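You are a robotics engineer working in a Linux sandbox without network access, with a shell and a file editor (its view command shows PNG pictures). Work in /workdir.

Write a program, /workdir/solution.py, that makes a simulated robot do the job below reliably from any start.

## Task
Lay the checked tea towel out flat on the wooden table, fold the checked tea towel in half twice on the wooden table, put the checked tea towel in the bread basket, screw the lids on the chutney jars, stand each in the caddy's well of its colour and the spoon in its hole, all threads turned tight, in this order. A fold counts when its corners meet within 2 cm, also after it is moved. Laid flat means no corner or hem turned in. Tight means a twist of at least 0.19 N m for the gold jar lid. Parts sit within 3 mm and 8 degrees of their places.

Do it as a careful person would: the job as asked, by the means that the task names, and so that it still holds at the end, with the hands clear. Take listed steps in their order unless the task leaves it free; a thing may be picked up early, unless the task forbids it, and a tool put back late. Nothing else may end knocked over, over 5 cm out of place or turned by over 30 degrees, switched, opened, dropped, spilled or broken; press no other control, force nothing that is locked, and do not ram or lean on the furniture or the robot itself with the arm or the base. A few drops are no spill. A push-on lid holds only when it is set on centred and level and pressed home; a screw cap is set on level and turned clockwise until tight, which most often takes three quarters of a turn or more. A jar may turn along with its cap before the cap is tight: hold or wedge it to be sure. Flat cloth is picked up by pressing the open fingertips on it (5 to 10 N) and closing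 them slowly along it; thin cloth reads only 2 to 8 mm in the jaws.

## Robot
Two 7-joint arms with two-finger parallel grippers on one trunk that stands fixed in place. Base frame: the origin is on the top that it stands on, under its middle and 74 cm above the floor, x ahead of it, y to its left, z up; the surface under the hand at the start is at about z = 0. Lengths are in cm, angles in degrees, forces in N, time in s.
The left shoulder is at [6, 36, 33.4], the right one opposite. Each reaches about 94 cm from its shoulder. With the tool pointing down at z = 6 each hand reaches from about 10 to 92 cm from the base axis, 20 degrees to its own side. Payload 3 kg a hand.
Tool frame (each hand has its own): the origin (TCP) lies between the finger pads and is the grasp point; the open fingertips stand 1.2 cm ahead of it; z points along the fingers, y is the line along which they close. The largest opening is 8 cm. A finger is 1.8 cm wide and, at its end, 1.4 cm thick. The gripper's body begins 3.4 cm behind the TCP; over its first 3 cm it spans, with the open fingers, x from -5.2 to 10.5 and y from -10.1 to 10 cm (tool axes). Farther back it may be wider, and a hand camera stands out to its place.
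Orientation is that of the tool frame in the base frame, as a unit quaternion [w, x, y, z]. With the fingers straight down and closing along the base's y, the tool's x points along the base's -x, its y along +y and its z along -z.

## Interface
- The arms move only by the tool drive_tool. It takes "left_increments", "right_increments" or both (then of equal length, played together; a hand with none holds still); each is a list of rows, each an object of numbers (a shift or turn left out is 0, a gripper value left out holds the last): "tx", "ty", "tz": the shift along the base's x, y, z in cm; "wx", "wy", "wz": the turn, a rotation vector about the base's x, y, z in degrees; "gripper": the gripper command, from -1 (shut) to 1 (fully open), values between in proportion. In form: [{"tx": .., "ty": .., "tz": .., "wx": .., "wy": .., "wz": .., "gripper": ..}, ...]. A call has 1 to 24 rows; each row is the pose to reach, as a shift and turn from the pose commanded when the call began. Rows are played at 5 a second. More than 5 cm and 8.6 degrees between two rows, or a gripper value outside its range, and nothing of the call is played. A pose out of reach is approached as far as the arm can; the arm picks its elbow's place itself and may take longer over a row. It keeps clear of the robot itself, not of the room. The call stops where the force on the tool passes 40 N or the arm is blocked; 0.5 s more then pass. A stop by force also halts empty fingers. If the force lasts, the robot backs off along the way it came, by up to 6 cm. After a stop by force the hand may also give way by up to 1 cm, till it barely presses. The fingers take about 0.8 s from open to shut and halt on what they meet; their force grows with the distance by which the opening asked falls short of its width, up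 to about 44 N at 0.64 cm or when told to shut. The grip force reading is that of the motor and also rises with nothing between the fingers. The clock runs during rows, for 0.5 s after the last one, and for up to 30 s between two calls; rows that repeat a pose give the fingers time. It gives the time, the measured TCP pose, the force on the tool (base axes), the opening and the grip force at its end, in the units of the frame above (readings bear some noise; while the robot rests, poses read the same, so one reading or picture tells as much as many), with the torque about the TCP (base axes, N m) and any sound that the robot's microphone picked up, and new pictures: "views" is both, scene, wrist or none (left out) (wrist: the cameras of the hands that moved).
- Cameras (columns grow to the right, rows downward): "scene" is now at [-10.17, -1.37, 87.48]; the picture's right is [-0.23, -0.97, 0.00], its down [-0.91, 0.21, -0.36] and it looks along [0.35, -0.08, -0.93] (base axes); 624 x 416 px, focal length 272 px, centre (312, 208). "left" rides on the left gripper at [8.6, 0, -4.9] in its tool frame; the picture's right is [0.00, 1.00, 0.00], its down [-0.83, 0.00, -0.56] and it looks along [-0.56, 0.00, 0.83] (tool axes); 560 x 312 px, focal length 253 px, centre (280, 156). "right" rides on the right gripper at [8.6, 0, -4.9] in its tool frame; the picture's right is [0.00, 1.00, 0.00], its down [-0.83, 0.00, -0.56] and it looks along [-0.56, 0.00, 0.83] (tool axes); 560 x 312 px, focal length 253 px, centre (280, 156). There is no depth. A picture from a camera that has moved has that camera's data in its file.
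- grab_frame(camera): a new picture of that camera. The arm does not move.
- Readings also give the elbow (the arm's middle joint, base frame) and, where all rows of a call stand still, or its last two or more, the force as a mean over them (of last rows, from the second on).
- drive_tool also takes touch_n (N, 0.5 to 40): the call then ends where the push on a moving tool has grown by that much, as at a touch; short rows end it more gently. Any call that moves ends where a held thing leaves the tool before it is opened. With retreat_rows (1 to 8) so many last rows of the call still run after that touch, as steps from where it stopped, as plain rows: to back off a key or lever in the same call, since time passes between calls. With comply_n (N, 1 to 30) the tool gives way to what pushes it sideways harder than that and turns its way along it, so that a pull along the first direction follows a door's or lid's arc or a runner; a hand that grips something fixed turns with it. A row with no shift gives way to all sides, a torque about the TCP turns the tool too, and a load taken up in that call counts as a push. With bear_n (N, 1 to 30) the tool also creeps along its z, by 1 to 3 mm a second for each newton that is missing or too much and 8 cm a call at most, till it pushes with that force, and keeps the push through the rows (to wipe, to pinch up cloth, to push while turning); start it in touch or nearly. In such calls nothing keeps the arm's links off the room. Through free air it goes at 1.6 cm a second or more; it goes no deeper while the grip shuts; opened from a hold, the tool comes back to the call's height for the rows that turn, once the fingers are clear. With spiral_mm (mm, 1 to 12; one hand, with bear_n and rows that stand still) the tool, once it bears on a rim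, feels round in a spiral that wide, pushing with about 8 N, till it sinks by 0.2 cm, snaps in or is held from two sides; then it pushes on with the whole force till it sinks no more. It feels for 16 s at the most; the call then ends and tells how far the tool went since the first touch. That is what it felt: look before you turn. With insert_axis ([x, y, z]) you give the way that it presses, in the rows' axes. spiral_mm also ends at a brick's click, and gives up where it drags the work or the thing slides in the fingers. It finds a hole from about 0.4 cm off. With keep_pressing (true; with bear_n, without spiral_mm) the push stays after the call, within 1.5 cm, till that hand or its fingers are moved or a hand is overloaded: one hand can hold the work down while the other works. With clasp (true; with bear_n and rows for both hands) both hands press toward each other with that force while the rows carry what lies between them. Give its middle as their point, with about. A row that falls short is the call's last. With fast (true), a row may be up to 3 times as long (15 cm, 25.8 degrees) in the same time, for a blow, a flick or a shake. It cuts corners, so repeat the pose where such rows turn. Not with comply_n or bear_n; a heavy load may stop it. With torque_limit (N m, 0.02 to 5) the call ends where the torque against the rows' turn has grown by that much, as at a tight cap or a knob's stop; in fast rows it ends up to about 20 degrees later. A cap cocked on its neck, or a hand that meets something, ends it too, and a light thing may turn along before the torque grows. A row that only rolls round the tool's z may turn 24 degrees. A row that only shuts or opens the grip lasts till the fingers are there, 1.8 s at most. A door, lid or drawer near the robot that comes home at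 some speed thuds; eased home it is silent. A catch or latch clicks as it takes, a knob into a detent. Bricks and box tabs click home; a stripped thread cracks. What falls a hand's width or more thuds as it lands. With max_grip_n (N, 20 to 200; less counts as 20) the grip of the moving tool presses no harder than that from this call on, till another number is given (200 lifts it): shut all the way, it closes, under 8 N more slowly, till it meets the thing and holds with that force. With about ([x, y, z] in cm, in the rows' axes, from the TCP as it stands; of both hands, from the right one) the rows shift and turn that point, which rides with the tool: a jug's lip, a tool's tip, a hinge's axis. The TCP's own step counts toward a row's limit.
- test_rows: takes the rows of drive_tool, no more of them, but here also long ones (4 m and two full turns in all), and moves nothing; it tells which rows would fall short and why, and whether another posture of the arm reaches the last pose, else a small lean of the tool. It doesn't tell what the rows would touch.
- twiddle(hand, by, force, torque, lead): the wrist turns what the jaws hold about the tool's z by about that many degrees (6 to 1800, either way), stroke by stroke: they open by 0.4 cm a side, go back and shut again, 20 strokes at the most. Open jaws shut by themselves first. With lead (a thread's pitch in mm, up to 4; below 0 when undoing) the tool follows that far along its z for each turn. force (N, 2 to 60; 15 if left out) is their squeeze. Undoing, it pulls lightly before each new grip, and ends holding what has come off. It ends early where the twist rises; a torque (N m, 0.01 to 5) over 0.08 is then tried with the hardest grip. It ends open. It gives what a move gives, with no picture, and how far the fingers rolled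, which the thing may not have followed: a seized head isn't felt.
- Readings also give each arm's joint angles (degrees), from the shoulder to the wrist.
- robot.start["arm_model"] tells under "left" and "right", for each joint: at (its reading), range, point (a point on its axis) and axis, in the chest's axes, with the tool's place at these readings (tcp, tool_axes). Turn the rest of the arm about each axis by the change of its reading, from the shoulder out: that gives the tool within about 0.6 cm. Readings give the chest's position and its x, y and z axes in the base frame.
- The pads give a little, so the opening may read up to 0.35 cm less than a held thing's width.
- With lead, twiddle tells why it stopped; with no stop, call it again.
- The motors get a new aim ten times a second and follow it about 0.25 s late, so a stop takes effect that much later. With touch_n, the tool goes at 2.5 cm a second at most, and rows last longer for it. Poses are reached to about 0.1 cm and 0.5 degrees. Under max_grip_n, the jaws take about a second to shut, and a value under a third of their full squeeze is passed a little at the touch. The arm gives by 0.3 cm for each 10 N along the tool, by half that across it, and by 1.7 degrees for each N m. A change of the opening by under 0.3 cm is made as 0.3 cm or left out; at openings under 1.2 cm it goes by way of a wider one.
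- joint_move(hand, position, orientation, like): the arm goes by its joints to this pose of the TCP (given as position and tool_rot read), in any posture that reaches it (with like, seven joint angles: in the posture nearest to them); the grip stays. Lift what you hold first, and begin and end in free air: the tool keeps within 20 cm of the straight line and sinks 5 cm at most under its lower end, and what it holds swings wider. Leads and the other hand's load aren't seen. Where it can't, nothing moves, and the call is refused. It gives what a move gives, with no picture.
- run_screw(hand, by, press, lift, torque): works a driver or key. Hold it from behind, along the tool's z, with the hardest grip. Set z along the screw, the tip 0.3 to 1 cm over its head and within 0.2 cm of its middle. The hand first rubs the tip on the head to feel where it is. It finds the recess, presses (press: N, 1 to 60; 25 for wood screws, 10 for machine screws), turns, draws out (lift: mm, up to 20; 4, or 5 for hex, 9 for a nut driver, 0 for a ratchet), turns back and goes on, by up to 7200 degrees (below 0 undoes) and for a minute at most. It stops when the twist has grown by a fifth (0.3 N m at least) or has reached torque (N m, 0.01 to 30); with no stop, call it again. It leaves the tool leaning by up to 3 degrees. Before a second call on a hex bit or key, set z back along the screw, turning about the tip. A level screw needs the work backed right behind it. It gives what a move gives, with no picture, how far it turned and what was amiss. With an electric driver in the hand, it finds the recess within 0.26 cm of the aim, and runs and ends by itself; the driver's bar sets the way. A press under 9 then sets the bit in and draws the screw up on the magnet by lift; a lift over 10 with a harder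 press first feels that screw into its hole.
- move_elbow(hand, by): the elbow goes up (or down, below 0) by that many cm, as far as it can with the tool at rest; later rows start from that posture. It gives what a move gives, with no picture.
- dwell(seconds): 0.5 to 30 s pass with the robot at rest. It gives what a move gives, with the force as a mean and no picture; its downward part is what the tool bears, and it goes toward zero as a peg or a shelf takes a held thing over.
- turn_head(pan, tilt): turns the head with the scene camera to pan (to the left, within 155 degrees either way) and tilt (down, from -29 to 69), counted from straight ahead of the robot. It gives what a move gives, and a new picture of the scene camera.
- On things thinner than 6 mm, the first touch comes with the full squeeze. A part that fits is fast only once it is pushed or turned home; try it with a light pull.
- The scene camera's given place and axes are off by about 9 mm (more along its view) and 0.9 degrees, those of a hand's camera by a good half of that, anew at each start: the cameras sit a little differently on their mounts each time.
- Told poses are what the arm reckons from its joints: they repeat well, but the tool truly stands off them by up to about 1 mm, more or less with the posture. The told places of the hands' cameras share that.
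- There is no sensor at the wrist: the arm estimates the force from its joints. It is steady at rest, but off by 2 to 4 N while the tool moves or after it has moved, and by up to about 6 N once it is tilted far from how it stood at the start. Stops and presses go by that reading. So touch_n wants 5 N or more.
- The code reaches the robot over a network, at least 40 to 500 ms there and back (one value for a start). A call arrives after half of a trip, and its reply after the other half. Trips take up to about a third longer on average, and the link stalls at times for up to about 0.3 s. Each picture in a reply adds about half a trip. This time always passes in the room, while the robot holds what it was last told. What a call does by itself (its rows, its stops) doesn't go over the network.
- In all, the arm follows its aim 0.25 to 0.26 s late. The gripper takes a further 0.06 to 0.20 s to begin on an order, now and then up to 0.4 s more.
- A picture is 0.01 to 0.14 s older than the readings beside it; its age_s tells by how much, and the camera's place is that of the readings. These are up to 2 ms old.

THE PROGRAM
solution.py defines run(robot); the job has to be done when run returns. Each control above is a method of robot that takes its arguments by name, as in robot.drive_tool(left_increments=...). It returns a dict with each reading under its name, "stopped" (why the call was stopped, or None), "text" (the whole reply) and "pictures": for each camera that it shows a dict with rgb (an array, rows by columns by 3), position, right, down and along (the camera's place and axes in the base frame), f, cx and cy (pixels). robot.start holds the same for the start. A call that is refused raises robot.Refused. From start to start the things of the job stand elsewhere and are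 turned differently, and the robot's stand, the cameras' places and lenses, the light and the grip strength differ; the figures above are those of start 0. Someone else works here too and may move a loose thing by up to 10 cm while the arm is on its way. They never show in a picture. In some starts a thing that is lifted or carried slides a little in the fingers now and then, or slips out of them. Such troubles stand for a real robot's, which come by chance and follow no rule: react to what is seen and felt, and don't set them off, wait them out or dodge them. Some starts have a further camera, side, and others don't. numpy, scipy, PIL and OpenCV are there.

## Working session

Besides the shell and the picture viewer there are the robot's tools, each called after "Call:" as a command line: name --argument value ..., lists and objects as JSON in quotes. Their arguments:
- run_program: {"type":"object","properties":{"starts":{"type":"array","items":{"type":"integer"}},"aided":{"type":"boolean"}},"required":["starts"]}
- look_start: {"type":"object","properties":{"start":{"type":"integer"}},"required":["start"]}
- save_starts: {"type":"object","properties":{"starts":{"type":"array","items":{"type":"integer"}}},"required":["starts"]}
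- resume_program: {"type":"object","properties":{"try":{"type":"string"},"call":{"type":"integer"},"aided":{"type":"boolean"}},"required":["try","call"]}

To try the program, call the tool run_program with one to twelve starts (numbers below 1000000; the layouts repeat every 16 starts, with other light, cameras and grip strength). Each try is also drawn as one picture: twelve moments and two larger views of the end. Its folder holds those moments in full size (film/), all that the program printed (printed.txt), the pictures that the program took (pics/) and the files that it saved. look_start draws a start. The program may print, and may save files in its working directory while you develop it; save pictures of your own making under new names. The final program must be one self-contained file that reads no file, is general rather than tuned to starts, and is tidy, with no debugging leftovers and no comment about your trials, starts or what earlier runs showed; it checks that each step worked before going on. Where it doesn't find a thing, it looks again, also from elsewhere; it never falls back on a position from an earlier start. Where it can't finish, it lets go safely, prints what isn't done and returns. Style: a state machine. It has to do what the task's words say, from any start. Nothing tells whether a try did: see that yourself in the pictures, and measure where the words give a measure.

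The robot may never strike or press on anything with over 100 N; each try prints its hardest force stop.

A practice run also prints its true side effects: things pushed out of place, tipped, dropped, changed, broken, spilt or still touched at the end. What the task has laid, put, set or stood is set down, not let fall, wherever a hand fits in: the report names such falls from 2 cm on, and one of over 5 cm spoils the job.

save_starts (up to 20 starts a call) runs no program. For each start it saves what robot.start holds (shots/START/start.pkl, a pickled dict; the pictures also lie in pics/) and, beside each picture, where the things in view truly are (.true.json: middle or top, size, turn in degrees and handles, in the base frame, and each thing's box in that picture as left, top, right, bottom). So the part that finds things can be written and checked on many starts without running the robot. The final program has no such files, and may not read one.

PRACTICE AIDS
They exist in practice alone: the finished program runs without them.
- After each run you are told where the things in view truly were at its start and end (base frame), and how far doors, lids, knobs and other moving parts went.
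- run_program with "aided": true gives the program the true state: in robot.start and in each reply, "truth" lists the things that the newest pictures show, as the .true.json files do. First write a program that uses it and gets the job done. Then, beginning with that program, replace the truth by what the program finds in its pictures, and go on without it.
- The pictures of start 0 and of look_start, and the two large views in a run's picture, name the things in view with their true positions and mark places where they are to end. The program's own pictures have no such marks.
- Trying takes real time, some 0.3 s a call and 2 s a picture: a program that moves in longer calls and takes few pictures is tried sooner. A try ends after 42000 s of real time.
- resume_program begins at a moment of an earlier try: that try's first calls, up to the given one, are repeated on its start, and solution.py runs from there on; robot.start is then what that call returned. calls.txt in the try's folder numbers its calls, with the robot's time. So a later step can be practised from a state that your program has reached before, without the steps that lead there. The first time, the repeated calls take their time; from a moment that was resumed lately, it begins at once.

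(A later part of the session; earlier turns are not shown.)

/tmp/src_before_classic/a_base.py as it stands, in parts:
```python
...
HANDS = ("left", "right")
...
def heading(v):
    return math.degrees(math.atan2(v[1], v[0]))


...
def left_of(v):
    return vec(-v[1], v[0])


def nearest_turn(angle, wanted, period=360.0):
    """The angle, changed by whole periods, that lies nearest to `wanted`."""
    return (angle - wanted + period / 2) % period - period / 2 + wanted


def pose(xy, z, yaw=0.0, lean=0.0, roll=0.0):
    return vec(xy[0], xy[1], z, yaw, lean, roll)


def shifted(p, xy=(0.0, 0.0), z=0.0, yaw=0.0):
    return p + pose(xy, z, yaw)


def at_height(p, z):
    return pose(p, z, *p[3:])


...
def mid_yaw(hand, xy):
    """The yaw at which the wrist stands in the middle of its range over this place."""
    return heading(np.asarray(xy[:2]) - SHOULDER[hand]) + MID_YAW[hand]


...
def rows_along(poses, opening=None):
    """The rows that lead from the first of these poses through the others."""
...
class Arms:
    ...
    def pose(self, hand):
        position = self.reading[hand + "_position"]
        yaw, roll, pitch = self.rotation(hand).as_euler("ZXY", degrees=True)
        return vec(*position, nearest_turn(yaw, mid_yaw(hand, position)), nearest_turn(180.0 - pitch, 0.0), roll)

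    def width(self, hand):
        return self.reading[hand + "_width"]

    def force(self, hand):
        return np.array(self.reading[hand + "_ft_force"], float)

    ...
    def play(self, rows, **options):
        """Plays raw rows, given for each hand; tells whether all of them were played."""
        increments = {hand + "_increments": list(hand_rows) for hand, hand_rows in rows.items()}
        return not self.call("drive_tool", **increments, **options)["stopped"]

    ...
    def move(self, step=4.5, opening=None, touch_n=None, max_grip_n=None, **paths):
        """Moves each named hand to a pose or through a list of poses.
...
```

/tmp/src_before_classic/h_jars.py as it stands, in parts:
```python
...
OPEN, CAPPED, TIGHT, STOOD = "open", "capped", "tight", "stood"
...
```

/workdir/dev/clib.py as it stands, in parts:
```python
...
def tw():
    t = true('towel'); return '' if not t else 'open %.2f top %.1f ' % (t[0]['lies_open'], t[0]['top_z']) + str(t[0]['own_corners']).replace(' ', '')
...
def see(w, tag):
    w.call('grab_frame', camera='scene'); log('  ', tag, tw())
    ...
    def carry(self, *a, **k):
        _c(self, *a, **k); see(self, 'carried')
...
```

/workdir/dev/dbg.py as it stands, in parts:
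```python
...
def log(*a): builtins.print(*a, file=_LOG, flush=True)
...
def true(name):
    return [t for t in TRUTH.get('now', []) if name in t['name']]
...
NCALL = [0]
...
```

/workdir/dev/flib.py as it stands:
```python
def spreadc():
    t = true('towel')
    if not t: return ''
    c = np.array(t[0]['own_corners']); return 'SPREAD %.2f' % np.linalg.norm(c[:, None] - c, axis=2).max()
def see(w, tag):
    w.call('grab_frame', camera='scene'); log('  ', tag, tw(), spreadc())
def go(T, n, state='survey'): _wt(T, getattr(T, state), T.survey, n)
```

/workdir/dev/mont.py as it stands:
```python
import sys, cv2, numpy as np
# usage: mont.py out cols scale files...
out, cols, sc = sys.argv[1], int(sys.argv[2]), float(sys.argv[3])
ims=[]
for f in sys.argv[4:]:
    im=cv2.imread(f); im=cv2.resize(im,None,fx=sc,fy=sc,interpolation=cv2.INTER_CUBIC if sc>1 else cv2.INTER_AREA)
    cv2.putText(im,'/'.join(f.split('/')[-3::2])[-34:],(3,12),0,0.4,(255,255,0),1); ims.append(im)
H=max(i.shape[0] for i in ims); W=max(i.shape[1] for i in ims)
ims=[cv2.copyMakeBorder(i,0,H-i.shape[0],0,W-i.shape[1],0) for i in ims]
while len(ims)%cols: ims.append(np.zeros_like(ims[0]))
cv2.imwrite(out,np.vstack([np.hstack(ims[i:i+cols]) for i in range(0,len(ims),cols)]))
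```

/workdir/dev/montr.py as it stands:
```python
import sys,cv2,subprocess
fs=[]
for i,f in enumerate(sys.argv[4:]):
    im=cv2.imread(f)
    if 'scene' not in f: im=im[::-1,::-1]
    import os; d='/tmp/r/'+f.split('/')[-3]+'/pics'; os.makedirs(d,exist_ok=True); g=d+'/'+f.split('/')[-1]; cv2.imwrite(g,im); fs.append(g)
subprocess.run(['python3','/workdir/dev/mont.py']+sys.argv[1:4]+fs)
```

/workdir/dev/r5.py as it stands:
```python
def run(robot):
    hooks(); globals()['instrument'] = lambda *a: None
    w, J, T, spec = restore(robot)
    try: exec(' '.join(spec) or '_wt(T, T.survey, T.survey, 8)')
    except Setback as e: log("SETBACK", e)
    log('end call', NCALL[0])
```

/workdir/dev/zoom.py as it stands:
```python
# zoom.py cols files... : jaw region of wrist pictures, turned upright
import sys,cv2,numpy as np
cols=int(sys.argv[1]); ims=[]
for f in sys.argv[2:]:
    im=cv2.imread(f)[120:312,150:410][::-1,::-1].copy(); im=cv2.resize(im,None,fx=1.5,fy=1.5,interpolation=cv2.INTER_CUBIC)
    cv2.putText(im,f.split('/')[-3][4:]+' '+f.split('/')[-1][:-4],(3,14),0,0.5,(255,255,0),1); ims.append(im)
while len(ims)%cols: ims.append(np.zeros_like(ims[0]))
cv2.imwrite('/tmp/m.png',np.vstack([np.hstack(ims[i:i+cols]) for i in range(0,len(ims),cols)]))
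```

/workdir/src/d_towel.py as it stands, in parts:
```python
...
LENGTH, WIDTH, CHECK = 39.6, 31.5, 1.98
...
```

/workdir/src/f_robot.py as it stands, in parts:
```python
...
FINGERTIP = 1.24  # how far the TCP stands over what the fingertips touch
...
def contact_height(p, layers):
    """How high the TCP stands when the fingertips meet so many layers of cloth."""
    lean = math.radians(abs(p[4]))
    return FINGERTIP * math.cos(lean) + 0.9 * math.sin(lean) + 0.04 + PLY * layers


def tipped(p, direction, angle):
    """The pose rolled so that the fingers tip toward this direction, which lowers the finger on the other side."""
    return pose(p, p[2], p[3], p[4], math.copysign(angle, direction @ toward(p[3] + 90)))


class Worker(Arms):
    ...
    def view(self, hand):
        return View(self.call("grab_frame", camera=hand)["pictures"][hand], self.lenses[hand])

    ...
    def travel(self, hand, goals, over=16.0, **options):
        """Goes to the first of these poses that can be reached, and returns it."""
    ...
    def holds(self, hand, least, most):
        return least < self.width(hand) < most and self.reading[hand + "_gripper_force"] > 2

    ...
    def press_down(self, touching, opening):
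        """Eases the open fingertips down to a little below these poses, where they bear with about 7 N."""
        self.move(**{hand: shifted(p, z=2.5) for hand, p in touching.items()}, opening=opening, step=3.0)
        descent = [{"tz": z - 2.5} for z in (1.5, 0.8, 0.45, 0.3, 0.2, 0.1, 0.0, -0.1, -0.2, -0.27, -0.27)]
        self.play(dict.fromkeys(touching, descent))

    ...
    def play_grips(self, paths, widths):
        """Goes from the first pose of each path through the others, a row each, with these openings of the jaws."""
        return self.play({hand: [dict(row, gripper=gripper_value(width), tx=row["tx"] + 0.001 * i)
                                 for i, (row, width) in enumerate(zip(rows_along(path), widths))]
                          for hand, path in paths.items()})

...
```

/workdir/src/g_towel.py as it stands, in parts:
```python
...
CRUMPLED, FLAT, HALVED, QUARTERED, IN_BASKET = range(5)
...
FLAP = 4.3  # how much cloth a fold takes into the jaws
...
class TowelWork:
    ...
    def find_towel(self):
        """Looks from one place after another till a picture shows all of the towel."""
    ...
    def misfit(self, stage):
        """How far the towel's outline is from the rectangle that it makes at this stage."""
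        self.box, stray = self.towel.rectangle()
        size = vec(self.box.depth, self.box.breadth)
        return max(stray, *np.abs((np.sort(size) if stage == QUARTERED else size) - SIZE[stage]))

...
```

View /tmp/m.png

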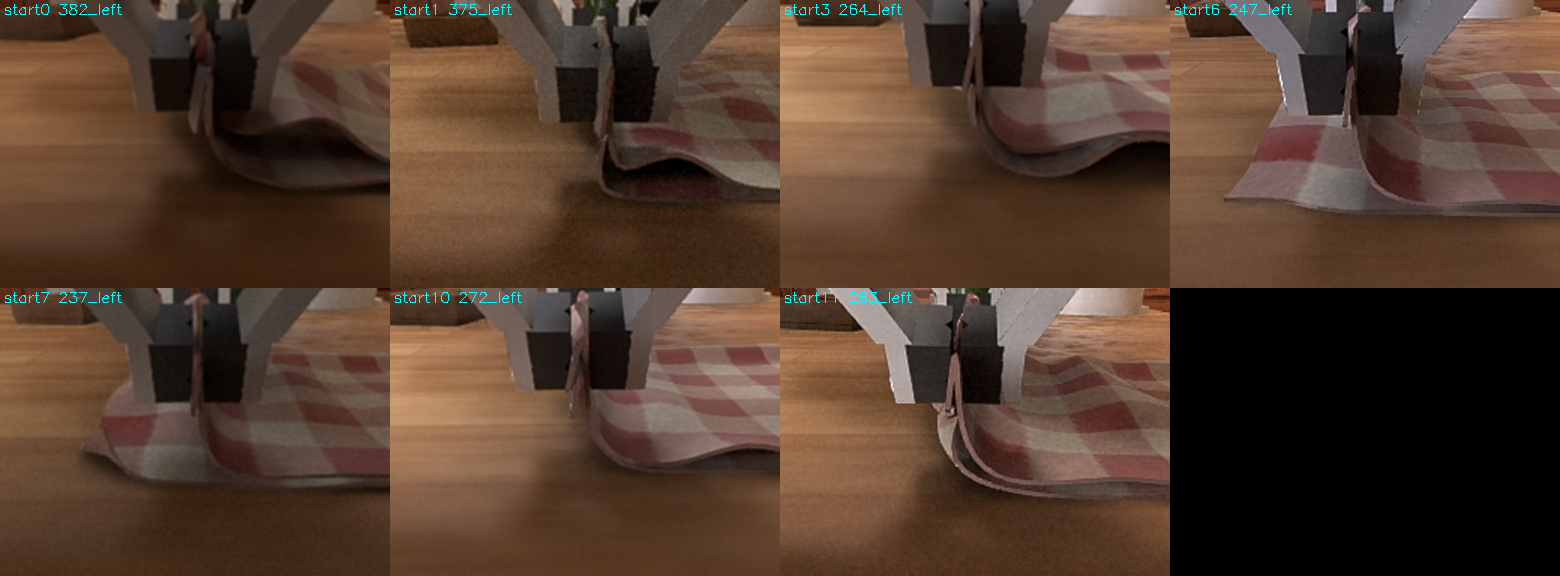

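```bash
cd /workdir
cat > dev/f8.py <<'E'
HOLDS = {"left": (-6.4, 22, 22), "right": (6.2, 14, 14)}
class F:
    def __init__(s, origin, way, holds=HOLDS): s.origin, s.way, s.holds = origin, way, holds
    def at(s, hand, along, z, done=1):
        side, *leans = s.holds[hand]
        xy = s.origin + along * s.way + side * left_of(s.way)
        return pose(xy, z, nearest_turn(heading(-side * left_of(s.way)), mid_yaw(hand, xy)), np.interp(done, (0, 1), leans))
    def paths(s, st): return {h: [s.at(h, *x) for x in st] for h in HANDS}
def save(name, x): pickle.dump(x, open('/workdir/dev/%s.pkl' % name, 'wb'))
def load(name): return pickle.load(open('/workdir/dev/%s.pkl' % name, 'rb'))
def hover2(T, name):
    w = T.worker; T.find_towel(); T.misfit(HALVED); b = T.box
    w.move(left=[pose((58, 36), 30, -90), pose((58, 34), 20, b.yaw - 180, 22)])
    f = F(b.centre - LENGTH / 2 * b.left, b.left)
    for hand, z in zip(HANDS, (13, 8)): w.travel(hand, f.at(hand, FLAP - 2.75, z), over=z + 2, opening=5.5)
    w.move(**{h: f.at(h, FLAP - 2.75, 5) for h in HANDS}); save(name, (f.origin, f.way, b.depth)); log('HOVER call', NCALL[0]); return f
def shots(w): [w.view(h) for h in HANDS]
def state(w, tag): log('  ', tag, *['%s z%.2f r%.2f F%.1f T%.2f w%.2f |' % (h[0], w.pose(h)[2], w.pose(h)[5], w.force(h)[2], w.reading[h + '_torque'][0], w.width(h)) for h in HANDS])
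def spose(pin, outward, width, drop, zdrop=None):
    roll = math.atan2(drop, max(width, 1.5) + 1.4)
    z = contact_height(pin, 0) - 0.04 + (drop if zdrop is None else zdrop) - width / 2 * math.sin(roll)
    return tipped(pose(pin[:2] + max(width, 0.8) / 2 * outward, z, *pin[3:]), -outward, math.degrees(roll))
def plateau(T, f, along=FLAP):
    w = T.worker; pins = {h: f.at(h, along, 0) for h in HANDS}
    P = lambda d, dz: {h: shifted(spose(pins[h], -f.way, 5.5, d, 0.2 + (d - .2) / 2), z=dz) for h in HANDS}
    w.press_down(P(0, 0), 5.5); last = P(0, -.27)
    for d, dz in [(0, -.6), (.08, -.6), (.16, -.6), (.24, -.6), (.32, -.6), (.40, -.6), (.5, -.6), (.24, -.6), (.24, -.85), (.16, -.85)]:
        now = P(d, dz); w.play({h: rows_along([last[h], now[h], now[h]]) for h in HANDS}); last = now
        state(w, 'drop %.2f cmd %.2f dz %.2f' % (d, now['right'][5], dz))
    w.move(**{h: at_height(w.pose(h), 5) for h in HANDS})
E
cat > dev/resume.txt <<'E'
114_start6 2 1 199 f=hover2(T,'h6'); plateau(T,f); plateau(T,f,-1.5)
E
echo 0 > dev/variant.txt; dev/build.sh dev/clib.py dev/flib.py dev/f8.py src/z_main.py dev/full.py dev/r5.py; cat dev/l.sh
```

```text
#!/bin/bash
cd /workdir; for n in "$@"; do for r in runs/${n}_*; do grep -v -E "^(MOUNTS|WOOD|POSTS|variant)" $r/log.txt | cut -c1-${W:-230}; ls $r/pics | grep png | sed 's/.png//' | tr '\n' ' '; echo; done; done
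```

Call:
resume_program --try "114_start6" --call 199 --aided true

```text
start 6: the program ran to its end; ended at 392 s after 36 calls; force stops 0; side effects: none; picture: runs/115_start6/film.png
truly, at the start (base frame, cm): checked tea towel middle [22.6, -24.2, 1.8], its own corners [[19.6, -16.6, 0.1], [14.1, -22.2, 2.0], [29.0, -35.4, 0.3], [36.9, -20.6, 0.1]], 31% lying open; wooden table top [36.9, -26.2, 0.0], turned -90.0 degrees; bread basket top [22.2, -57.5, 0.5], turned -87.0 degrees; wooden caddy middle [20.6, 4.2, 1.2], turned -80.0 degrees; cilantro chutney jar middle [31.3, 18.7, 3.0], turned -92.0 degrees; tomato chutney jar middle [23.5, 18.9, 3.0], turned -92.0 degrees; chutney spoon middle [19.5, 15.8, 6.3], turned -92.0 degrees; gold jar lid middle [15.7, 19.1, 1.1], turned -92.0 degrees; gold jar lid middle [7.9, 19.3, 1.1], turned -92.0 degrees; leaflet middle [63.0, -21.8, 13.3], turned -87.0 degrees; bread basket middle [22.2, -57.5, 2.0], turned -87.0 degrees
truly, at the end (base frame, cm): checked tea towel middle [55.0, 32.9, 0.2], its own corners [[61.5, 13.0, 1.1], [61.9, 13.2, 0.1], [62.3, 52.1, -0.7], [63.3, 52.0, 1.7]], 51% lying open; wooden table top [36.9, -26.2, 0.0], turned -90.0 degrees; bread basket top [22.2, -57.5, 0.5], turned -87.0 degrees; wooden caddy middle [20.6, 4.2, 1.2], turned -80.0 degrees; cilantro chutney jar middle [31.3, 18.7, 3.0], turned -92.0 degrees; tomato chutney jar middle [23.5, 18.9, 3.0], turned -92.0 degrees; chutney spoon middle [19.5, 15.8, 6.3], turned -92.0 degrees; gold jar lid middle [15.7, 19.1, 1.1], turned -92.0 degrees; gold jar lid middle [7.9, 19.3, 1.1], turned -92.0 degrees; narrow dish middle [19.6, 19.0, 1.3], turned -92.0 degrees; leaflet middle [63.0, -21.8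, 13.3], turned -87.0 degrees; leaflet middle [68.1, 21.0, -20.2], turned -90.0 degrees; grey drying tray middle [40.9, 18.0, -31.8], turned -90.0 degrees
```

```bash
cd /workdir; dev/l.sh 115
```

```text
['114_start6', '2', '1', '199', "f=hover2(T,'h6');", 'plateau(T,f);', 'plateau(T,f,-1.5)']
   look l True [54.74 32.94] 15.9x40.1 y-2.6 s0.83 e0.91 (62.0,12.6|0.89) (63.6,52.6|0.88) (46.3,13.0|0.87) (48.1,53.9|0.82) 
         open 0.51 top 1.7 [[61.5,13.0,1.1],[61.9,13.2,0.1],[62.3,52.1,-0.7],[63.3,52.0,1.7]] 
HOVER call 209
   press l F7.8 dz0.06 r-0.47 r F6.6 dz0.01 r0.46
   drop 0.00 cmd 0.00 dz -0.60 l z1.60 r-0.85 F14.9 T0.10 w5.55 | r z1.49 r0.92 F11.3 T0.28 w5.51 |
   drop 0.08 cmd 0.66 dz -0.60 l z1.59 r-1.12 F15.1 T0.06 w5.55 | r z1.48 r1.26 F12.6 T0.10 w5.50 |
   drop 0.16 cmd 1.33 dz -0.60 l z1.55 r-1.73 F14.8 T-0.09 w5.53 | r z1.49 r1.36 F11.1 T-0.29 w5.50 |
   drop 0.24 cmd 1.99 dz -0.60 l z1.56 r-1.86 F12.8 T-0.30 w5.53 | r z1.51 r1.70 F12.6 T-0.33 w5.52 |
   drop 0.32 cmd 2.66 dz -0.60 l z1.57 r-2.08 F12.8 T-0.55 w5.53 | r z1.53 r2.28 F11.9 T-0.45 w5.51 |
   drop 0.40 cmd 3.32 dz -0.60 l z1.59 r-2.29 F12.1 T-0.74 w5.52 | r z1.55 r2.55 F11.5 T-0.64 w5.54 |
   drop 0.50 cmd 4.14 dz -0.60 l z1.63 r-2.83 F13.4 T-0.79 w5.52 | r z1.62 r3.37 F13.1 T-0.82 w5.53 |
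   drop 0.24 cmd 1.99 dz -0.60 l z1.57 r-1.88 F13.2 T-0.17 w5.56 | r z1.50 r1.64 F13.4 T-0.45 w5.52 |
   drop 0.24 cmd 1.99 dz -0.85 l z1.56 r-1.77 F19.2 T-0.19 w5.56 | r z1.49 r1.41 F19.3 T-0.56 w5.52 |
   drop 0.16 cmd 1.33 dz -0.85 l z1.56 r-1.77 F19.4 T0.02 w5.54 | r z1.48 r1.31 F19.4 T-0.53 w5.52 |
   press l F3.7 dz-0.17 r0.06 r F8.5 dz0.01 r0.62
   drop 0.00 cmd 0.00 dz -0.60 l z1.42 r0.06 F12.2 T-0.01 w5.53 | r z1.49 r0.87 F12.2 T0.62 w5.51 |
   drop 0.08 cmd 0.66 dz -0.60 l z1.42 r-0.15 F12.2 T-0.30 w5.51 | r z1.48 r1.18 F11.6 T0.39 w5.51 |
   drop 0.16 cmd 1.33 dz -0.60 l z1.44 r-0.33 F13.2 T-0.57 w5.50 | r z1.48 r1.24 F10.4 T-0.09 w5.54 |
   drop 0.24 cmd 1.99 dz -0.60 l z1.52 r-1.09 F13.2 T-0.68 w5.51 | r z1.50 r1.57 F9.7 T-0.52 w5.53 |
   drop 0.32 cmd 2.66 dz -0.60 l z1.56 r-1.53 F13.8 T-0.71 w5.53 | r z1.53 r1.93 F14.4 T-0.60 w5.53 |
   drop 0.40 cmd 3.32 dz -0.60 l z1.59 r-2.29 F14.5 T-0.78 w5.51 | r z1.57 r2.52 F12.9 T-0.64 w5.54 |
   drop 0.50 cmd 4.14 dz -0.60 l z1.63 r-2.80 F14.6 T-0.71 w5.51 | r z1.62 r3.33 F13.9 T-0.99 w5.54 |
   drop 0.24 cmd 1.99 dz -0.60 l z1.49 r-0.91 F14.3 T-0.61 w5.49 | r z1.47 r1.58 F11.1 T-0.38 w5.51 |
   drop 0.24 cmd 1.99 dz -0.85 l z1.47 r-0.71 F18.5 T-0.72 w5.47 | r z1.46 r1.48 F16.3 T-0.48 w5.53 |
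   drop 0.16 cmd 1.33 dz -0.85 l z1.44 r-0.26 F18.8 T-0.71 w5.48 | r z1.45 r1.25 F19.8 T-0.40 w5.54 |
end call 235
235_left 238_left 
```

```bash
cd /workdir && cat >> dev/f8.py <<'E'
def got(name):
    o, way, b = load(name); f = F(o, way); f.breadth = b; return f
def scoop2(T, f, drop=.21, depth=.85, n=10, inset=FLAP, opening=5.5, moving=False, hands=HANDS):
    w = T.worker; out = -f.way; pins = {h: f.at(h, inset, 0) for h in hands}
    def P(h, width): return spose(shifted(pins[h], out * (max(0, inset - max(width, .8)) if moving else 0)), out, width, drop)
    w.press_down({h: P(h, opening) for h in hands}, opening)
    widths = np.r_[opening, opening, np.linspace(opening, 0, n + 1)[1:], 0, 0]
    dz = np.r_[(depth - .27) / 2, np.full(len(widths) - 1, depth - .27)]
    ok = w.play_grips({h: [P(h, opening)] + [shifted(P(h, x), z=-d) for x, d in zip(widths, dz)] for h in hands}, widths)
    state(w, 'closed %s' % ok)
    w.move(**{h: pose(w.pose(h), 3.5, *pins[h][3:]) for h in hands}, opening=0, step=1.5); state(w, 'scooped'); [w.view(h) for h in hands]
E
cat > dev/resume.txt <<'E'
114_start6 2 1 209 scoop2(T,got('h6'),.21,.85,10)
114_start6 2 1 209 scoop2(T,got('h6'),.21,.85,18)
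114_start6 2 1 209 scoop2(T,got('h6'),.21,.5,18)
114_start6 2 1 209 scoop2(T,got('h6'),.28,.47,10)
114_start6 2 1 209 scoop2(T,got('h6'),.21,.85,14,moving=True)
E
echo 0 > dev/variant.txt; dev/build.sh dev/clib.py dev/flib.py dev/f8.py src/z_main.py dev/full.py dev/r5.py; sed -n 1,3p runs/115_start6/calls.txt | cut -c1-150; grep -n "^ *20[89]\|^ *21[01]" runs/115_start6/calls.txt | cut -c1-150
```

```text
1 4.1 s drive_tool
2 4.3 s test_rows
3 8.3 s drive_tool
208:208 361.1 s drive_tool
209:209 362.1 s drive_tool
210:210 363.0 s drive_tool
211:211 365.9 s drive_tool
```

```bash
cd /workdir && tail -1 runs/115_start6/calls.txt; sed -n 199,212p runs/115_start6/calls.txt | tr '\n' ';'
```

```text
235 392.4 s drive_tool
199 344.5 s grab_frame;200 345.1 s test_rows;201 346.3 s drive_tool;202 346.5 s grab_frame;203 352.2 s drive_tool;204 353.7 s drive_tool;205 353.9 s test_rows;206 356.5 s drive_tool;207 356.6 s test_rows;208 361.1 s drive_tool;209 362.1 s drive_tool;210 363.0 s drive_tool;211 365.9 s drive_tool;212 366.9 s drive_tool;
```

Call:
resume_program --try "115_start6" --call 209 --aided true

```text
start 6: the program ran to its end; ended at 377 s after 6 calls; force stops 0; side effects: naan towel is still touched; picture: runs/116_start6/film.png
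truly, at the start (base frame, cm): checked tea towel middle [22.6, -24.2, 1.8], its own corners [[19.6, -16.6, 0.1], [14.1, -22.2, 2.0], [29.0, -35.4, 0.3], [36.9, -20.6, 0.1]], 31% lying open; wooden table top [36.9, -26.2, 0.0], turned -90.0 degrees; bread basket top [22.2, -57.5, 0.5], turned -87.0 degrees; wooden caddy middle [20.6, 4.2, 1.2], turned -80.0 degrees; cilantro chutney jar middle [31.3, 18.7, 3.0], turned -92.0 degrees; tomato chutney jar middle [23.5, 18.9, 3.0], turned -92.0 degrees; chutney spoon middle [19.5, 15.8, 6.3], turned -92.0 degrees; gold jar lid middle [15.7, 19.1, 1.1], turned -92.0 degrees; gold jar lid middle [7.9, 19.3, 1.1], turned -92.0 degrees; leaflet middle [63.0, -21.8, 13.3], turned -87.0 degrees; bread basket middle [22.2, -57.5, 2.0], turned -87.0 degrees
truly, at the end (base frame, cm): checked tea towel middle [55.0, 32.7, 0.5], its own corners [[61.7, 16.5, 1.7], [61.6, 16.6, 1.6], [62.1, 51.8, -0.1], [63.3, 51.4, 1.4]], 46% lying open; wooden table top [36.9, -26.2, 0.0], turned -90.0 degrees; bread basket top [22.2, -57.5, 0.5], turned -87.0 degrees; wooden caddy middle [20.6, 4.2, 1.2], turned -80.0 degrees; cilantro chutney jar middle [31.3, 18.7, 3.0], turned -92.0 degrees; tomato chutney jar middle [23.5, 18.9, 3.0], turned -92.0 degrees; gold jar lid middle [15.7, 19.1, 1.1], turned -92.0 degrees; gold jar lid middle [7.9, 19.3, 1.1], turned -92.0 degrees; narrow dish middle [19.6, 19.0, 1.3], turned -92.0 degrees; leaflet middle [68.1, 21.0, -20.2], turned -90.0 degrees; grey drying tray middle [40.9, 18.0, -31.8], turned -90.0 degrees; leaflet middle [63.0, -21.8, 13.3], turned -87.0 degrees
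```

```bash
cd /workdir; dev/l.sh 116
```

```text
['114_start6', '2', '1', '209', "scoop2(T,got('h6'),.21,.85,10)"]
   press l F6.7 dz-0.03 r-0.25 r F7.1 dz-0.06 r-0.23
   closed True l z1.58 r-3.98 F15.4 T-0.05 w0.66 | r z1.51 r4.43 F13.9 T-0.31 w0.52 |
   scooped l z2.77 r-0.26 F-0.2 T-0.09 w0.32 | r z2.73 r-0.10 F1.9 T-0.12 w0.48 |
end call 215
253_left 254_right 
```

```bash
cd /workdir && cat >> dev/f8.py <<'E'
def corners():
    return np.array(true('towel')[0]['own_corners'])
def over(T, f, top=26.5):
    w = T.worker; length = LENGTH
    w.carry(**f.paths([(FLAP, 8), (2.5, 0.6 * top), (2.0, top)]), step=2.5); shots(w); see(w, 'top')
    radius = length / 2 - FLAP; c = corners(); c = c[np.argsort(c[:, 2])[:2], :2].mean(axis=0)
    f.origin = c - length / 2 * f.way + f.breadth / 2 * left_of(f.way)
    w.carry(**f.paths([(along * radius, FINGERTIP + up * radius) for along, up in ((0.05, 1.17), (0.43, 0.94), (0.78, 0.48))]), step=2.0)
    shots(w); see(w, 'mid'); c = corners(); c = c[np.argsort(c[:, 2])[:2], :2].mean(axis=0)
    f.origin = c - length / 2 * f.way + f.breadth / 2 * left_of(f.way)
    w.carry(**f.paths([(radius - 1.0, 4.3), (radius, 2.5)]), step=2.0); shots(w); see(w, 'low'); log('LOW call', NCALL[0])
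    f.origin = f.origin + radius * f.way; return f
def keep(f, name): save(name, (f.origin, f.way, f.breadth))
E
cat > dev/resume.txt <<'E'
114_start6 2 1 215 f=got('h6'); keep(over(T,f),'l6')
E
echo 0 > dev/variant.txt; dev/build.sh dev/clib.py dev/flib.py dev/f8.py src/z_main.py dev/full.py dev/r5.py
```

```text
(no output)
```

Call:
resume_program --try "116_start6" --call 215 --aided true

```text
start 6: the program ran to its end; ended at 387 s after 12 calls; force stops 0; side effects: naan towel is still touched; picture: runs/117_start6/film.png
truly, at the start (base frame, cm): checked tea towel middle [22.6, -24.2, 1.8], its own corners [[19.6, -16.6, 0.1], [14.1, -22.2, 2.0], [29.0, -35.4, 0.3], [36.9, -20.6, 0.1]], 31% lying open; wooden table top [36.9, -26.2, 0.0], turned -90.0 degrees; bread basket top [22.2, -57.5, 0.5], turned -87.0 degrees; wooden caddy middle [20.6, 4.2, 1.2], turned -80.0 degrees; cilantro chutney jar middle [31.3, 18.7, 3.0], turned -92.0 degrees; tomato chutney jar middle [23.5, 18.9, 3.0], turned -92.0 degrees; chutney spoon middle [19.5, 15.8, 6.3], turned -92.0 degrees; gold jar lid middle [15.7, 19.1, 1.1], turned -92.0 degrees; gold jar lid middle [7.9, 19.3, 1.1], turned -92.0 degrees; leaflet middle [63.0, -21.8, 13.3], turned -87.0 degrees; bread basket middle [22.2, -57.5, 2.0], turned -87.0 degrees
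truly, at the end (base frame, cm): checked tea towel middle [54.2, 24.4, 0.6], its own corners [[61.8, 28.7, 1.5], [61.7, 28.8, 1.4], [61.0, 34.3, 0.1], [62.2, 33.8, 0.7]], 26% lying open; wooden table top [36.9, -26.2, 0.0], turned -90.0 degrees; bread basket top [22.2, -57.5, 0.5], turned -87.0 degrees; wooden caddy middle [20.6, 4.2, 1.2], turned -80.0 degrees; cilantro chutney jar middle [31.3, 18.7, 3.0], turned -92.0 degrees; tomato chutney jar middle [23.5, 18.9, 3.0], turned -92.0 degrees; chutney spoon middle [19.5, 15.8, 6.3], turned -92.0 degrees; gold jar lid middle [15.7, 19.1, 1.1], turned -92.0 degrees; gold jar lid middle [7.9, 19.3, 1.1], turned -92.0 degrees; leaflet middle [68.1, 21.0, -20.2], turned -90.0 degrees; narrow dish middle [19.6, 19.0, 1.3], turned -92.0 degrees; grey drying tray middle [40.9, 18.0, -31.8], turned -90.0 degrees
```

```bash
cd /workdir; dev/l.sh 117; python3 dev/montr.py /tmp/m.png 2 1.0 runs/116_start6/pics/*.png $(ls runs/117_start6/pics/*.png | grep -v scene)
```

```text
['114_start6', '2', '1', '215', "f=got('h6');", "keep(over(T,f),'l6')"]
   top open 0.26 top 27.1 [[61.5,14.6,25.4],[61.4,14.7,25.4],[61.8,33.5,0.1],[62.8,32.9,1.5]] SPREAD 31.58
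   mid open 0.26 top 9.1 [[61.7,25.3,7.6],[61.6,25.3,7.5],[61.8,33.5,0.1],[62.8,32.9,1.5]] SPREAD 11.11
   low open 0.26 top 3.1 [[61.8,28.7,1.5],[61.7,28.8,1.4],[61.0,34.3,0.1],[62.2,33.8,0.7]] SPREAD 5.83
LOW call 227
end call 227
255_right 257_left 259_right 260_scene 262_left 263_right 264_scene 266_left 267_right 268_scene 
```

View /tmp/m.png

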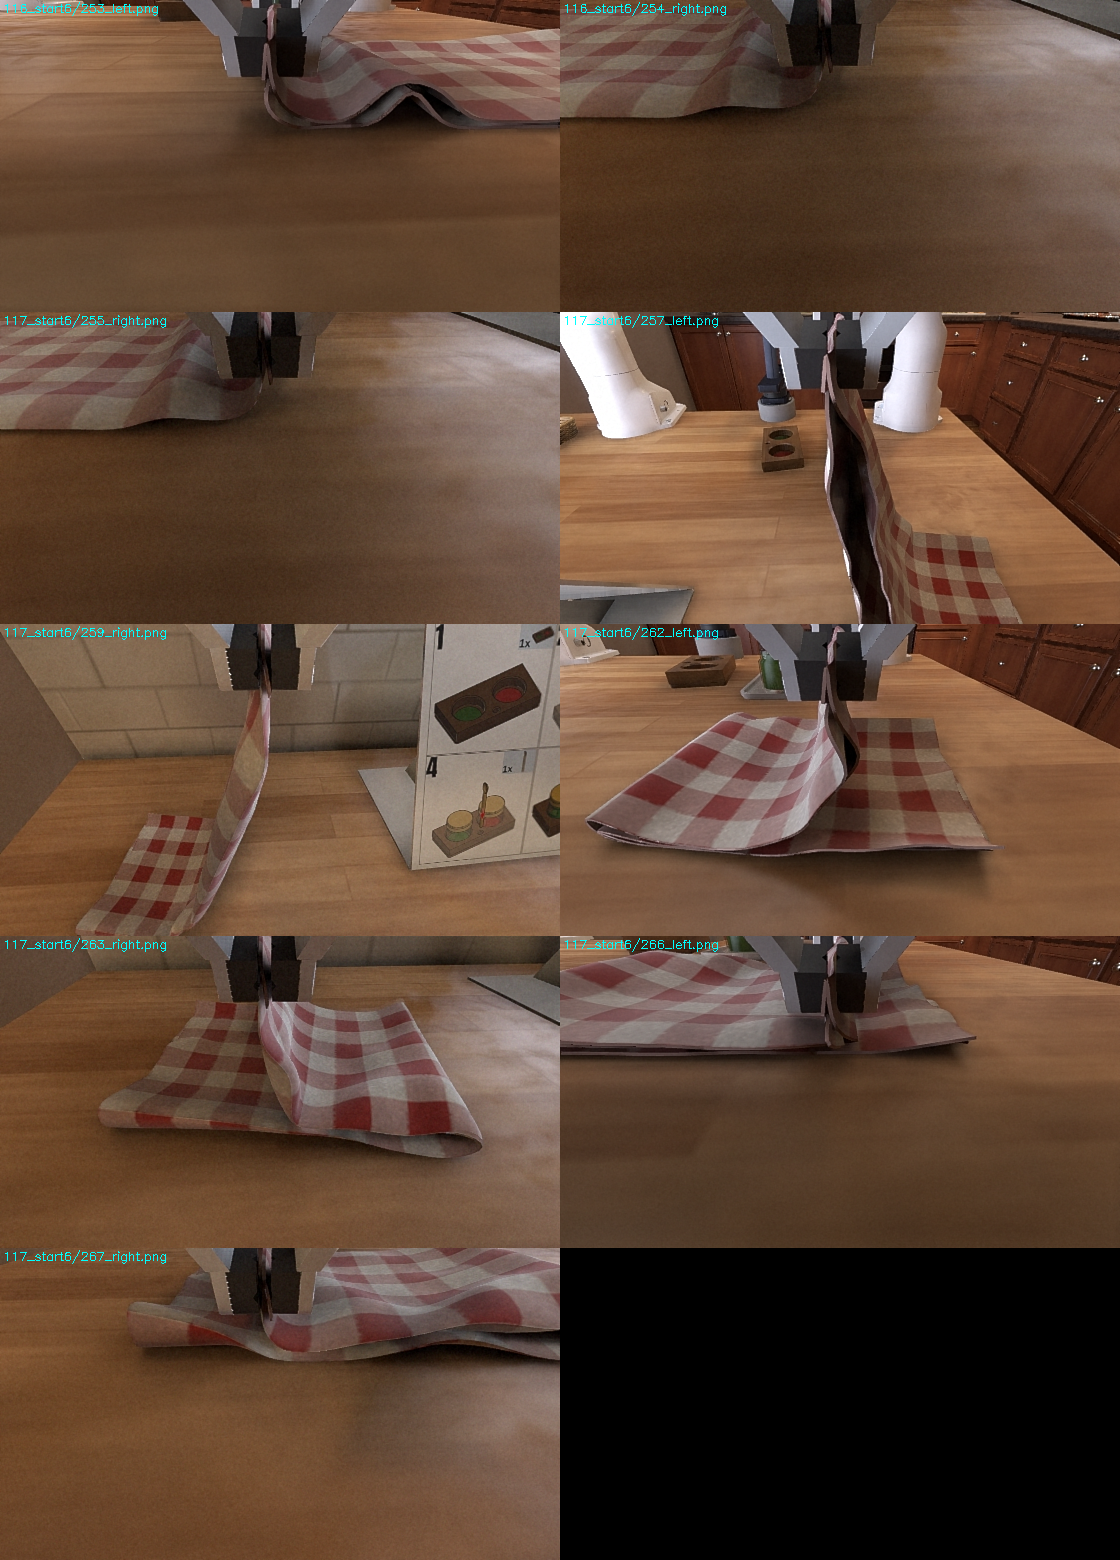

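```bash
cd /workdir
cat >> dev/f8.py <<'E'
def finger(f, hand, along, up, width, roll=0.0, lead=False, layers=4):
    """pose with the inner face of the trailing (or leading) finger at `along`, its tip `up` over the stack"""
    p = f.at(hand, 0, 0); sign = -1 if lead else 1
    z = contact_height(p, 0) + 0.105 * layers + up + (width / 2 + 1.4) * abs(math.sin(math.radians(roll)))
    return tipped(pose(p[:2] + (along + sign * width / 2 - 1.2 * math.sin(math.radians(roll))) * f.way, z, *p[3:]), f.way * (1 if roll >= 0 else -1), abs(roll))
def steps(w, f, groups, last=None, hands=HANDS, look=True):
    last = last or {h: w.pose(h) for h in hands}
    for g in groups:
        P = {h: [last[h]] + [finger(f, h, *s) for s in g] for h in hands}
        w.play_grips(P, [s[2] for s in g]); last = {h: P[h][-1] for h in hands}
        if look: [w.view(h) for h in hands]; log('  ', g[-1], tw().split(' ')[-1], '%.1f %.1f' % (w.force('left')[2], w.force('right')[2]))
    return last
E
cat > dev/resume.txt <<'E'
114_start6 2 1 227 f=got('l6'); steps(w,f,[[(-.6,.6,1.5,2)],[(-1.3,.6,3.5,2),(-2.2,.6,6,2)],[(-2.2,.3,7,4),(-1.4,.2,7,6),(-.6,.2,6.6,6)],[(.4,.2,5.6,6)],[(1.2,.2,5,6)],[(2,.2,4,6)],[(2.8,.2,3.3,6),(3.6,.2,2.7,6)],[(3.6,0,2.7,6),(3.6,-.3,2.7,6),(3.6,1,2.7,6),(3,3,6,6)]]); see(w,'end')
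E
echo 0 > dev/variant.txt; dev/build.sh dev/clib.py dev/flib.py dev/f8.py src/z_main.py dev/full.py dev/r5.py
cat > dev/side.py <<'E'
# side.py run : wide crops of the left and right wrist pictures, side by side, fold direction to the right
import sys,cv2,glob,numpy as np
cols=[]
for r in sys.argv[1:]:
  for h in('left','right'):
    ims=[]
    for f in sorted(glob.glob('/workdir/runs/%s_*/pics/*_%s.png'%(r,h)),key=lambda f:int(f.split('/')[-1].split('_')[0])):
        im=cv2.imread(f)[175:300,110:450][::-1,::-1]
        if h=='right': im=im[:,::-1]
        im=cv2.resize(im.copy(),None,fx=1.3,fy=1.3,interpolation=cv2.INTER_CUBIC); cv2.putText(im,r+' '+f.split('/')[-1][:-4],(3,14),0,0.5,(255,255,0),1); ims.append(im)
    if ims: cols.append(np.vstack(ims))
H=max(c.shape[0] for c in cols)
cv2.imwrite('/tmp/m.png',np.hstack([np.pad(c,((0,H-c.shape[0]),(0,4),(0,0))) for c in cols]))
E
```

```text
(no output)
```

Call:
resume_program --try "117_start6" --call 227 --aided true

```text
start 6: the program ran to its end; ended at 403 s after 25 calls; force stops 0; side effects: none; picture: runs/118_start6/film.png
truly, at the start (base frame, cm): checked tea towel middle [22.6, -24.2, 1.8], its own corners [[19.6, -16.6, 0.1], [14.1, -22.2, 2.0], [29.0, -35.4, 0.3], [36.9, -20.6, 0.1]], 31% lying open; wooden table top [36.9, -26.2, 0.0], turned -90.0 degrees; bread basket top [22.2, -57.5, 0.5], turned -87.0 degrees; wooden caddy middle [20.6, 4.2, 1.2], turned -80.0 degrees; cilantro chutney jar middle [31.3, 18.7, 3.0], turned -92.0 degrees; tomato chutney jar middle [23.5, 18.9, 3.0], turned -92.0 degrees; chutney spoon middle [19.5, 15.8, 6.3], turned -92.0 degrees; gold jar lid middle [15.7, 19.1, 1.1], turned -92.0 degrees; gold jar lid middle [7.9, 19.3,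 1.1], turned -92.0 degrees; leaflet middle [63.0, -21.8, 13.3], turned -87.0 degrees; bread basket middle [22.2, -57.5, 2.0], turned -87.0 degrees
truly, at the end (base frame, cm): checked tea towel middle [54.2, 25.3, 0.5], its own corners [[62.1, 34.7, 0.7], [62.5, 33.0, 0.7], [61.2, 34.7, 0.1], [62.4, 34.3, 0.2]], 26% lying open; wooden table top [36.9, -26.2, 0.0], turned -90.0 degrees; bread basket top [22.2, -57.5, 0.5], turned -87.0 degrees; wooden caddy middle [20.6, 4.2, 1.2], turned -80.0 degrees; cilantro chutney jar middle [31.3, 18.7, 3.0], turned -92.0 degrees; tomato chutney jar middle [23.5, 18.9, 3.0], turned -92.0 degrees; chutney spoon middle [19.5, 15.8, 6.3], turned -92.0 degrees; gold jar lid middle [15.7, 19.1, 1.1], turned -92.0 degrees; gold jar lid middle [7.9, 19.3, 1.1], turned -92.0 degrees; narrow dish middle [19.6, 19.0, 1.3], turned -92.0 degrees; leaflet middle [68.1, 21.0, -20.2], turned -90.0 degrees; grey drying tray middle [40.9, 18.0, -31.8], turned -90.0 degrees
```

```bash
cd /workdir; dev/l.sh 118 | tail -n +2; python3 dev/side.py 118
```

```text
   (-0.6, 0.6, 1.5, 2) [[61.7,28.3,2.0],[61.0,29.0,1.9],[61.0,34.4,0.1],[62.1,34.1,0.8]] -0.2 1.8
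   (-2.2, 0.6, 6, 2) [[61.5,32.5,3.0],[62.1,32.2,1.8],[61.1,34.4,0.1],[62.2,34.1,0.9]] -0.8 -0.7
   (-0.6, 0.2, 6.6, 6) [[61.9,34.3,0.9],[62.2,32.4,1.1],[61.1,34.4,0.1],[62.3,34.1,0.4]] -1.1 0.9
   (0.4, 0.2, 5.6, 6) [[61.9,34.3,0.9],[62.2,32.5,1.1],[61.1,34.4,0.1],[62.3,34.1,0.3]] -0.7 2.4
   (1.2, 0.2, 5, 6) [[62.0,34.3,0.8],[62.1,32.6,1.0],[61.1,34.4,0.1],[62.3,34.1,0.3]] -2.5 3.0
   (2, 0.2, 4, 6) [[62.0,34.5,0.8],[62.2,32.8,0.8],[61.1,34.5,0.1],[62.3,34.2,0.1]] -1.0 0.2
   (3.6, 0.2, 2.7, 6) [[62.1,34.8,0.4],[62.5,33.1,0.3],[61.1,34.7,0.1],[62.3,34.4,0.1]] -1.2 1.3
   (3, 3, 6, 6) [[62.1,34.7,0.7],[62.5,33.0,0.7],[61.2,34.7,0.1],[62.4,34.3,0.2]] -0.5 0.5
   end open 0.26 top 2.2 [[62.1,34.7,0.7],[62.5,33.0,0.7],[61.2,34.7,0.1],[62.4,34.3,0.2]] SPREAD 2.22
end call 252
269_scene 271_left 272_right 274_left 275_right 277_left 278_right 280_left 281_right 283_left 284_right 286_left 287_right 289_left 290_right 292_left 293_right 294_scene 
```

View /tmp/m.png

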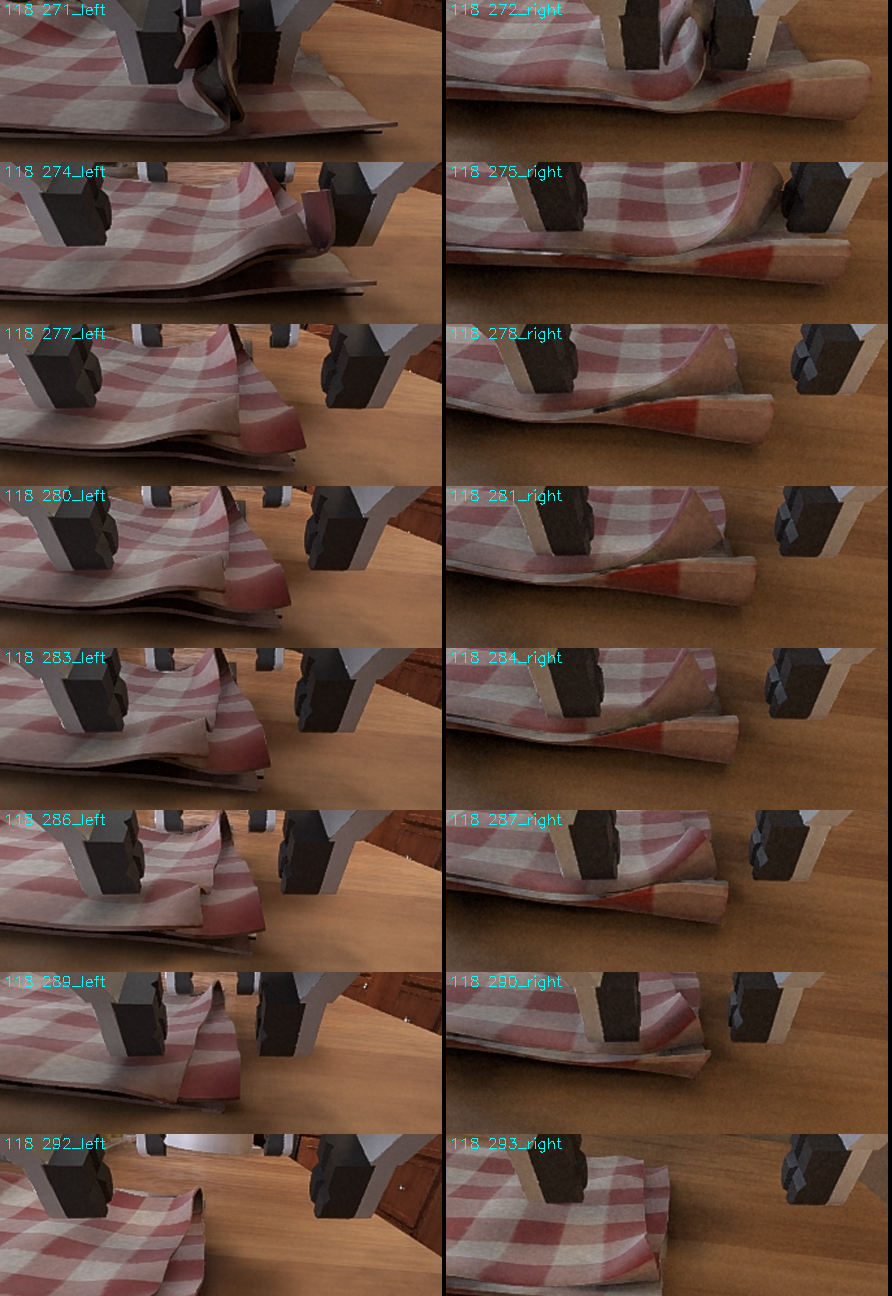

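```bash
cd /workdir
cat >> dev/f8.py <<'E'
def iron(T, f, alongs, depth=-.3):
    w = T.worker
    w.move(**{h: f.at(h, -12, 5) for h in HANDS}, opening=0); shots(w); log('   before', tw(), spreadc())
    for a in alongs:
        w.move(**{h: f.at(h, a, 4) for h in HANDS}, opening=0)
        w.move(**{h: finger(f, h, a, depth, 0) for h in HANDS}, step=0.4); shots(w); log('   pressed', a, tw(), spreadc(), w.force('left')[2], w.force('right')[2])
        w.move(**{h: f.at(h, a, 4.5) for h in HANDS}); shots(w); log('   freed', tw(), spreadc())
E
cat > dev/resume.txt <<'E'
114_start6 2 1 252 f=got('l6'); iron(T,f,[-13.8])
E
echo 0 > dev/variant.txt; dev/build.sh dev/clib.py dev/flib.py dev/f8.py src/z_main.py dev/full.py dev/r5.py
```

```text
(no output)
```

Call:
resume_program --try "118_start6" --call 252 --aided true

```text
start 6: the program ran to its end; ended at 411 s after 10 calls; force stops 0; side effects: none; picture: runs/119_start6/film.png
truly, at the start (base frame, cm): checked tea towel middle [22.6, -24.2, 1.8], its own corners [[19.6, -16.6, 0.1], [14.1, -22.2, 2.0], [29.0, -35.4, 0.3], [36.9, -20.6, 0.1]], 31% lying open; wooden table top [36.9, -26.2, 0.0], turned -90.0 degrees; bread basket top [22.2, -57.5, 0.5], turned -87.0 degrees; wooden caddy middle [20.6, 4.2, 1.2], turned -80.0 degrees; cilantro chutney jar middle [31.3, 18.7, 3.0], turned -92.0 degrees; tomato chutney jar middle [23.5, 18.9, 3.0], turned -92.0 degrees; chutney spoon middle [19.5, 15.8, 6.3], turned -92.0 degrees; gold jar lid middle [15.7, 19.1, 1.1], turned -92.0 degrees; gold jar lid middle [7.9, 19.3, 1.1], turned -92.0 degrees; leaflet middle [63.0, -21.8, 13.3], turned -87.0 degrees; bread basket middle [22.2, -57.5, 2.0], turned -87.0 degrees
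truly, at the end (base frame, cm): checked tea towel middle [54.2, 25.2, 0.4], its own corners [[62.4, 34.4, 0.7], [62.7, 32.7, 0.7], [61.4, 34.4, 0.1], [62.6, 34.0, 0.2]], 26% lying open; wooden table top [36.9, -26.2, 0.0], turned -90.0 degrees; bread basket top [22.2, -57.5, 0.5], turned -87.0 degrees; wooden caddy middle [20.6, 4.2, 1.2], turned -80.0 degrees; cilantro chutney jar middle [31.3, 18.7, 3.0], turned -92.0 degrees; tomato chutney jar middle [23.5, 18.9, 3.0], turned -92.0 degrees; chutney spoon middle [19.5, 15.8, 6.3], turned -92.0 degrees; gold jar lid middle [15.7, 19.1, 1.1], turned -92.0 degrees; gold jar lid middle [7.9, 19.3, 1.1], turned -92.0 degrees; narrow dish middle [19.6, 19.0, 1.3], turned -92.0 degrees; leaflet middle [68.1, 21.0, -20.2], turned -90.0 degrees; leaflet middle [63.0, -21.8, 13.3], turned -87.0 degrees; grey drying tray middle [40.9, 18.0, -31.8], turned -90.0 degrees
```

```bash
cd /workdir; dev/l.sh 119 | tail -n +2; python3 dev/montr.py /tmp/m.png 2 1.0 $(ls runs/119_start6/pics/*.png | grep -v scene)
```

```text
   before open 0.26 top 2.2 [[62.1,34.7,0.7],[62.5,33.0,0.7],[61.2,34.7,0.1],[62.4,34.3,0.2]] SPREAD 2.22
   pressed -13.8 open 0.26 top 2.1 [[62.4,34.4,0.7],[62.7,32.7,0.7],[61.4,34.4,0.1],[62.6,34.0,0.2]] SPREAD 2.22 4.9 8.3
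   freed open 0.26 top 2.2 [[62.4,34.4,0.7],[62.7,32.7,0.7],[61.4,34.4,0.1],[62.6,34.0,0.2]] SPREAD 2.22
end call 262
296_scene 298_left 299_right 302_left 303_right 305_left 306_right 
```

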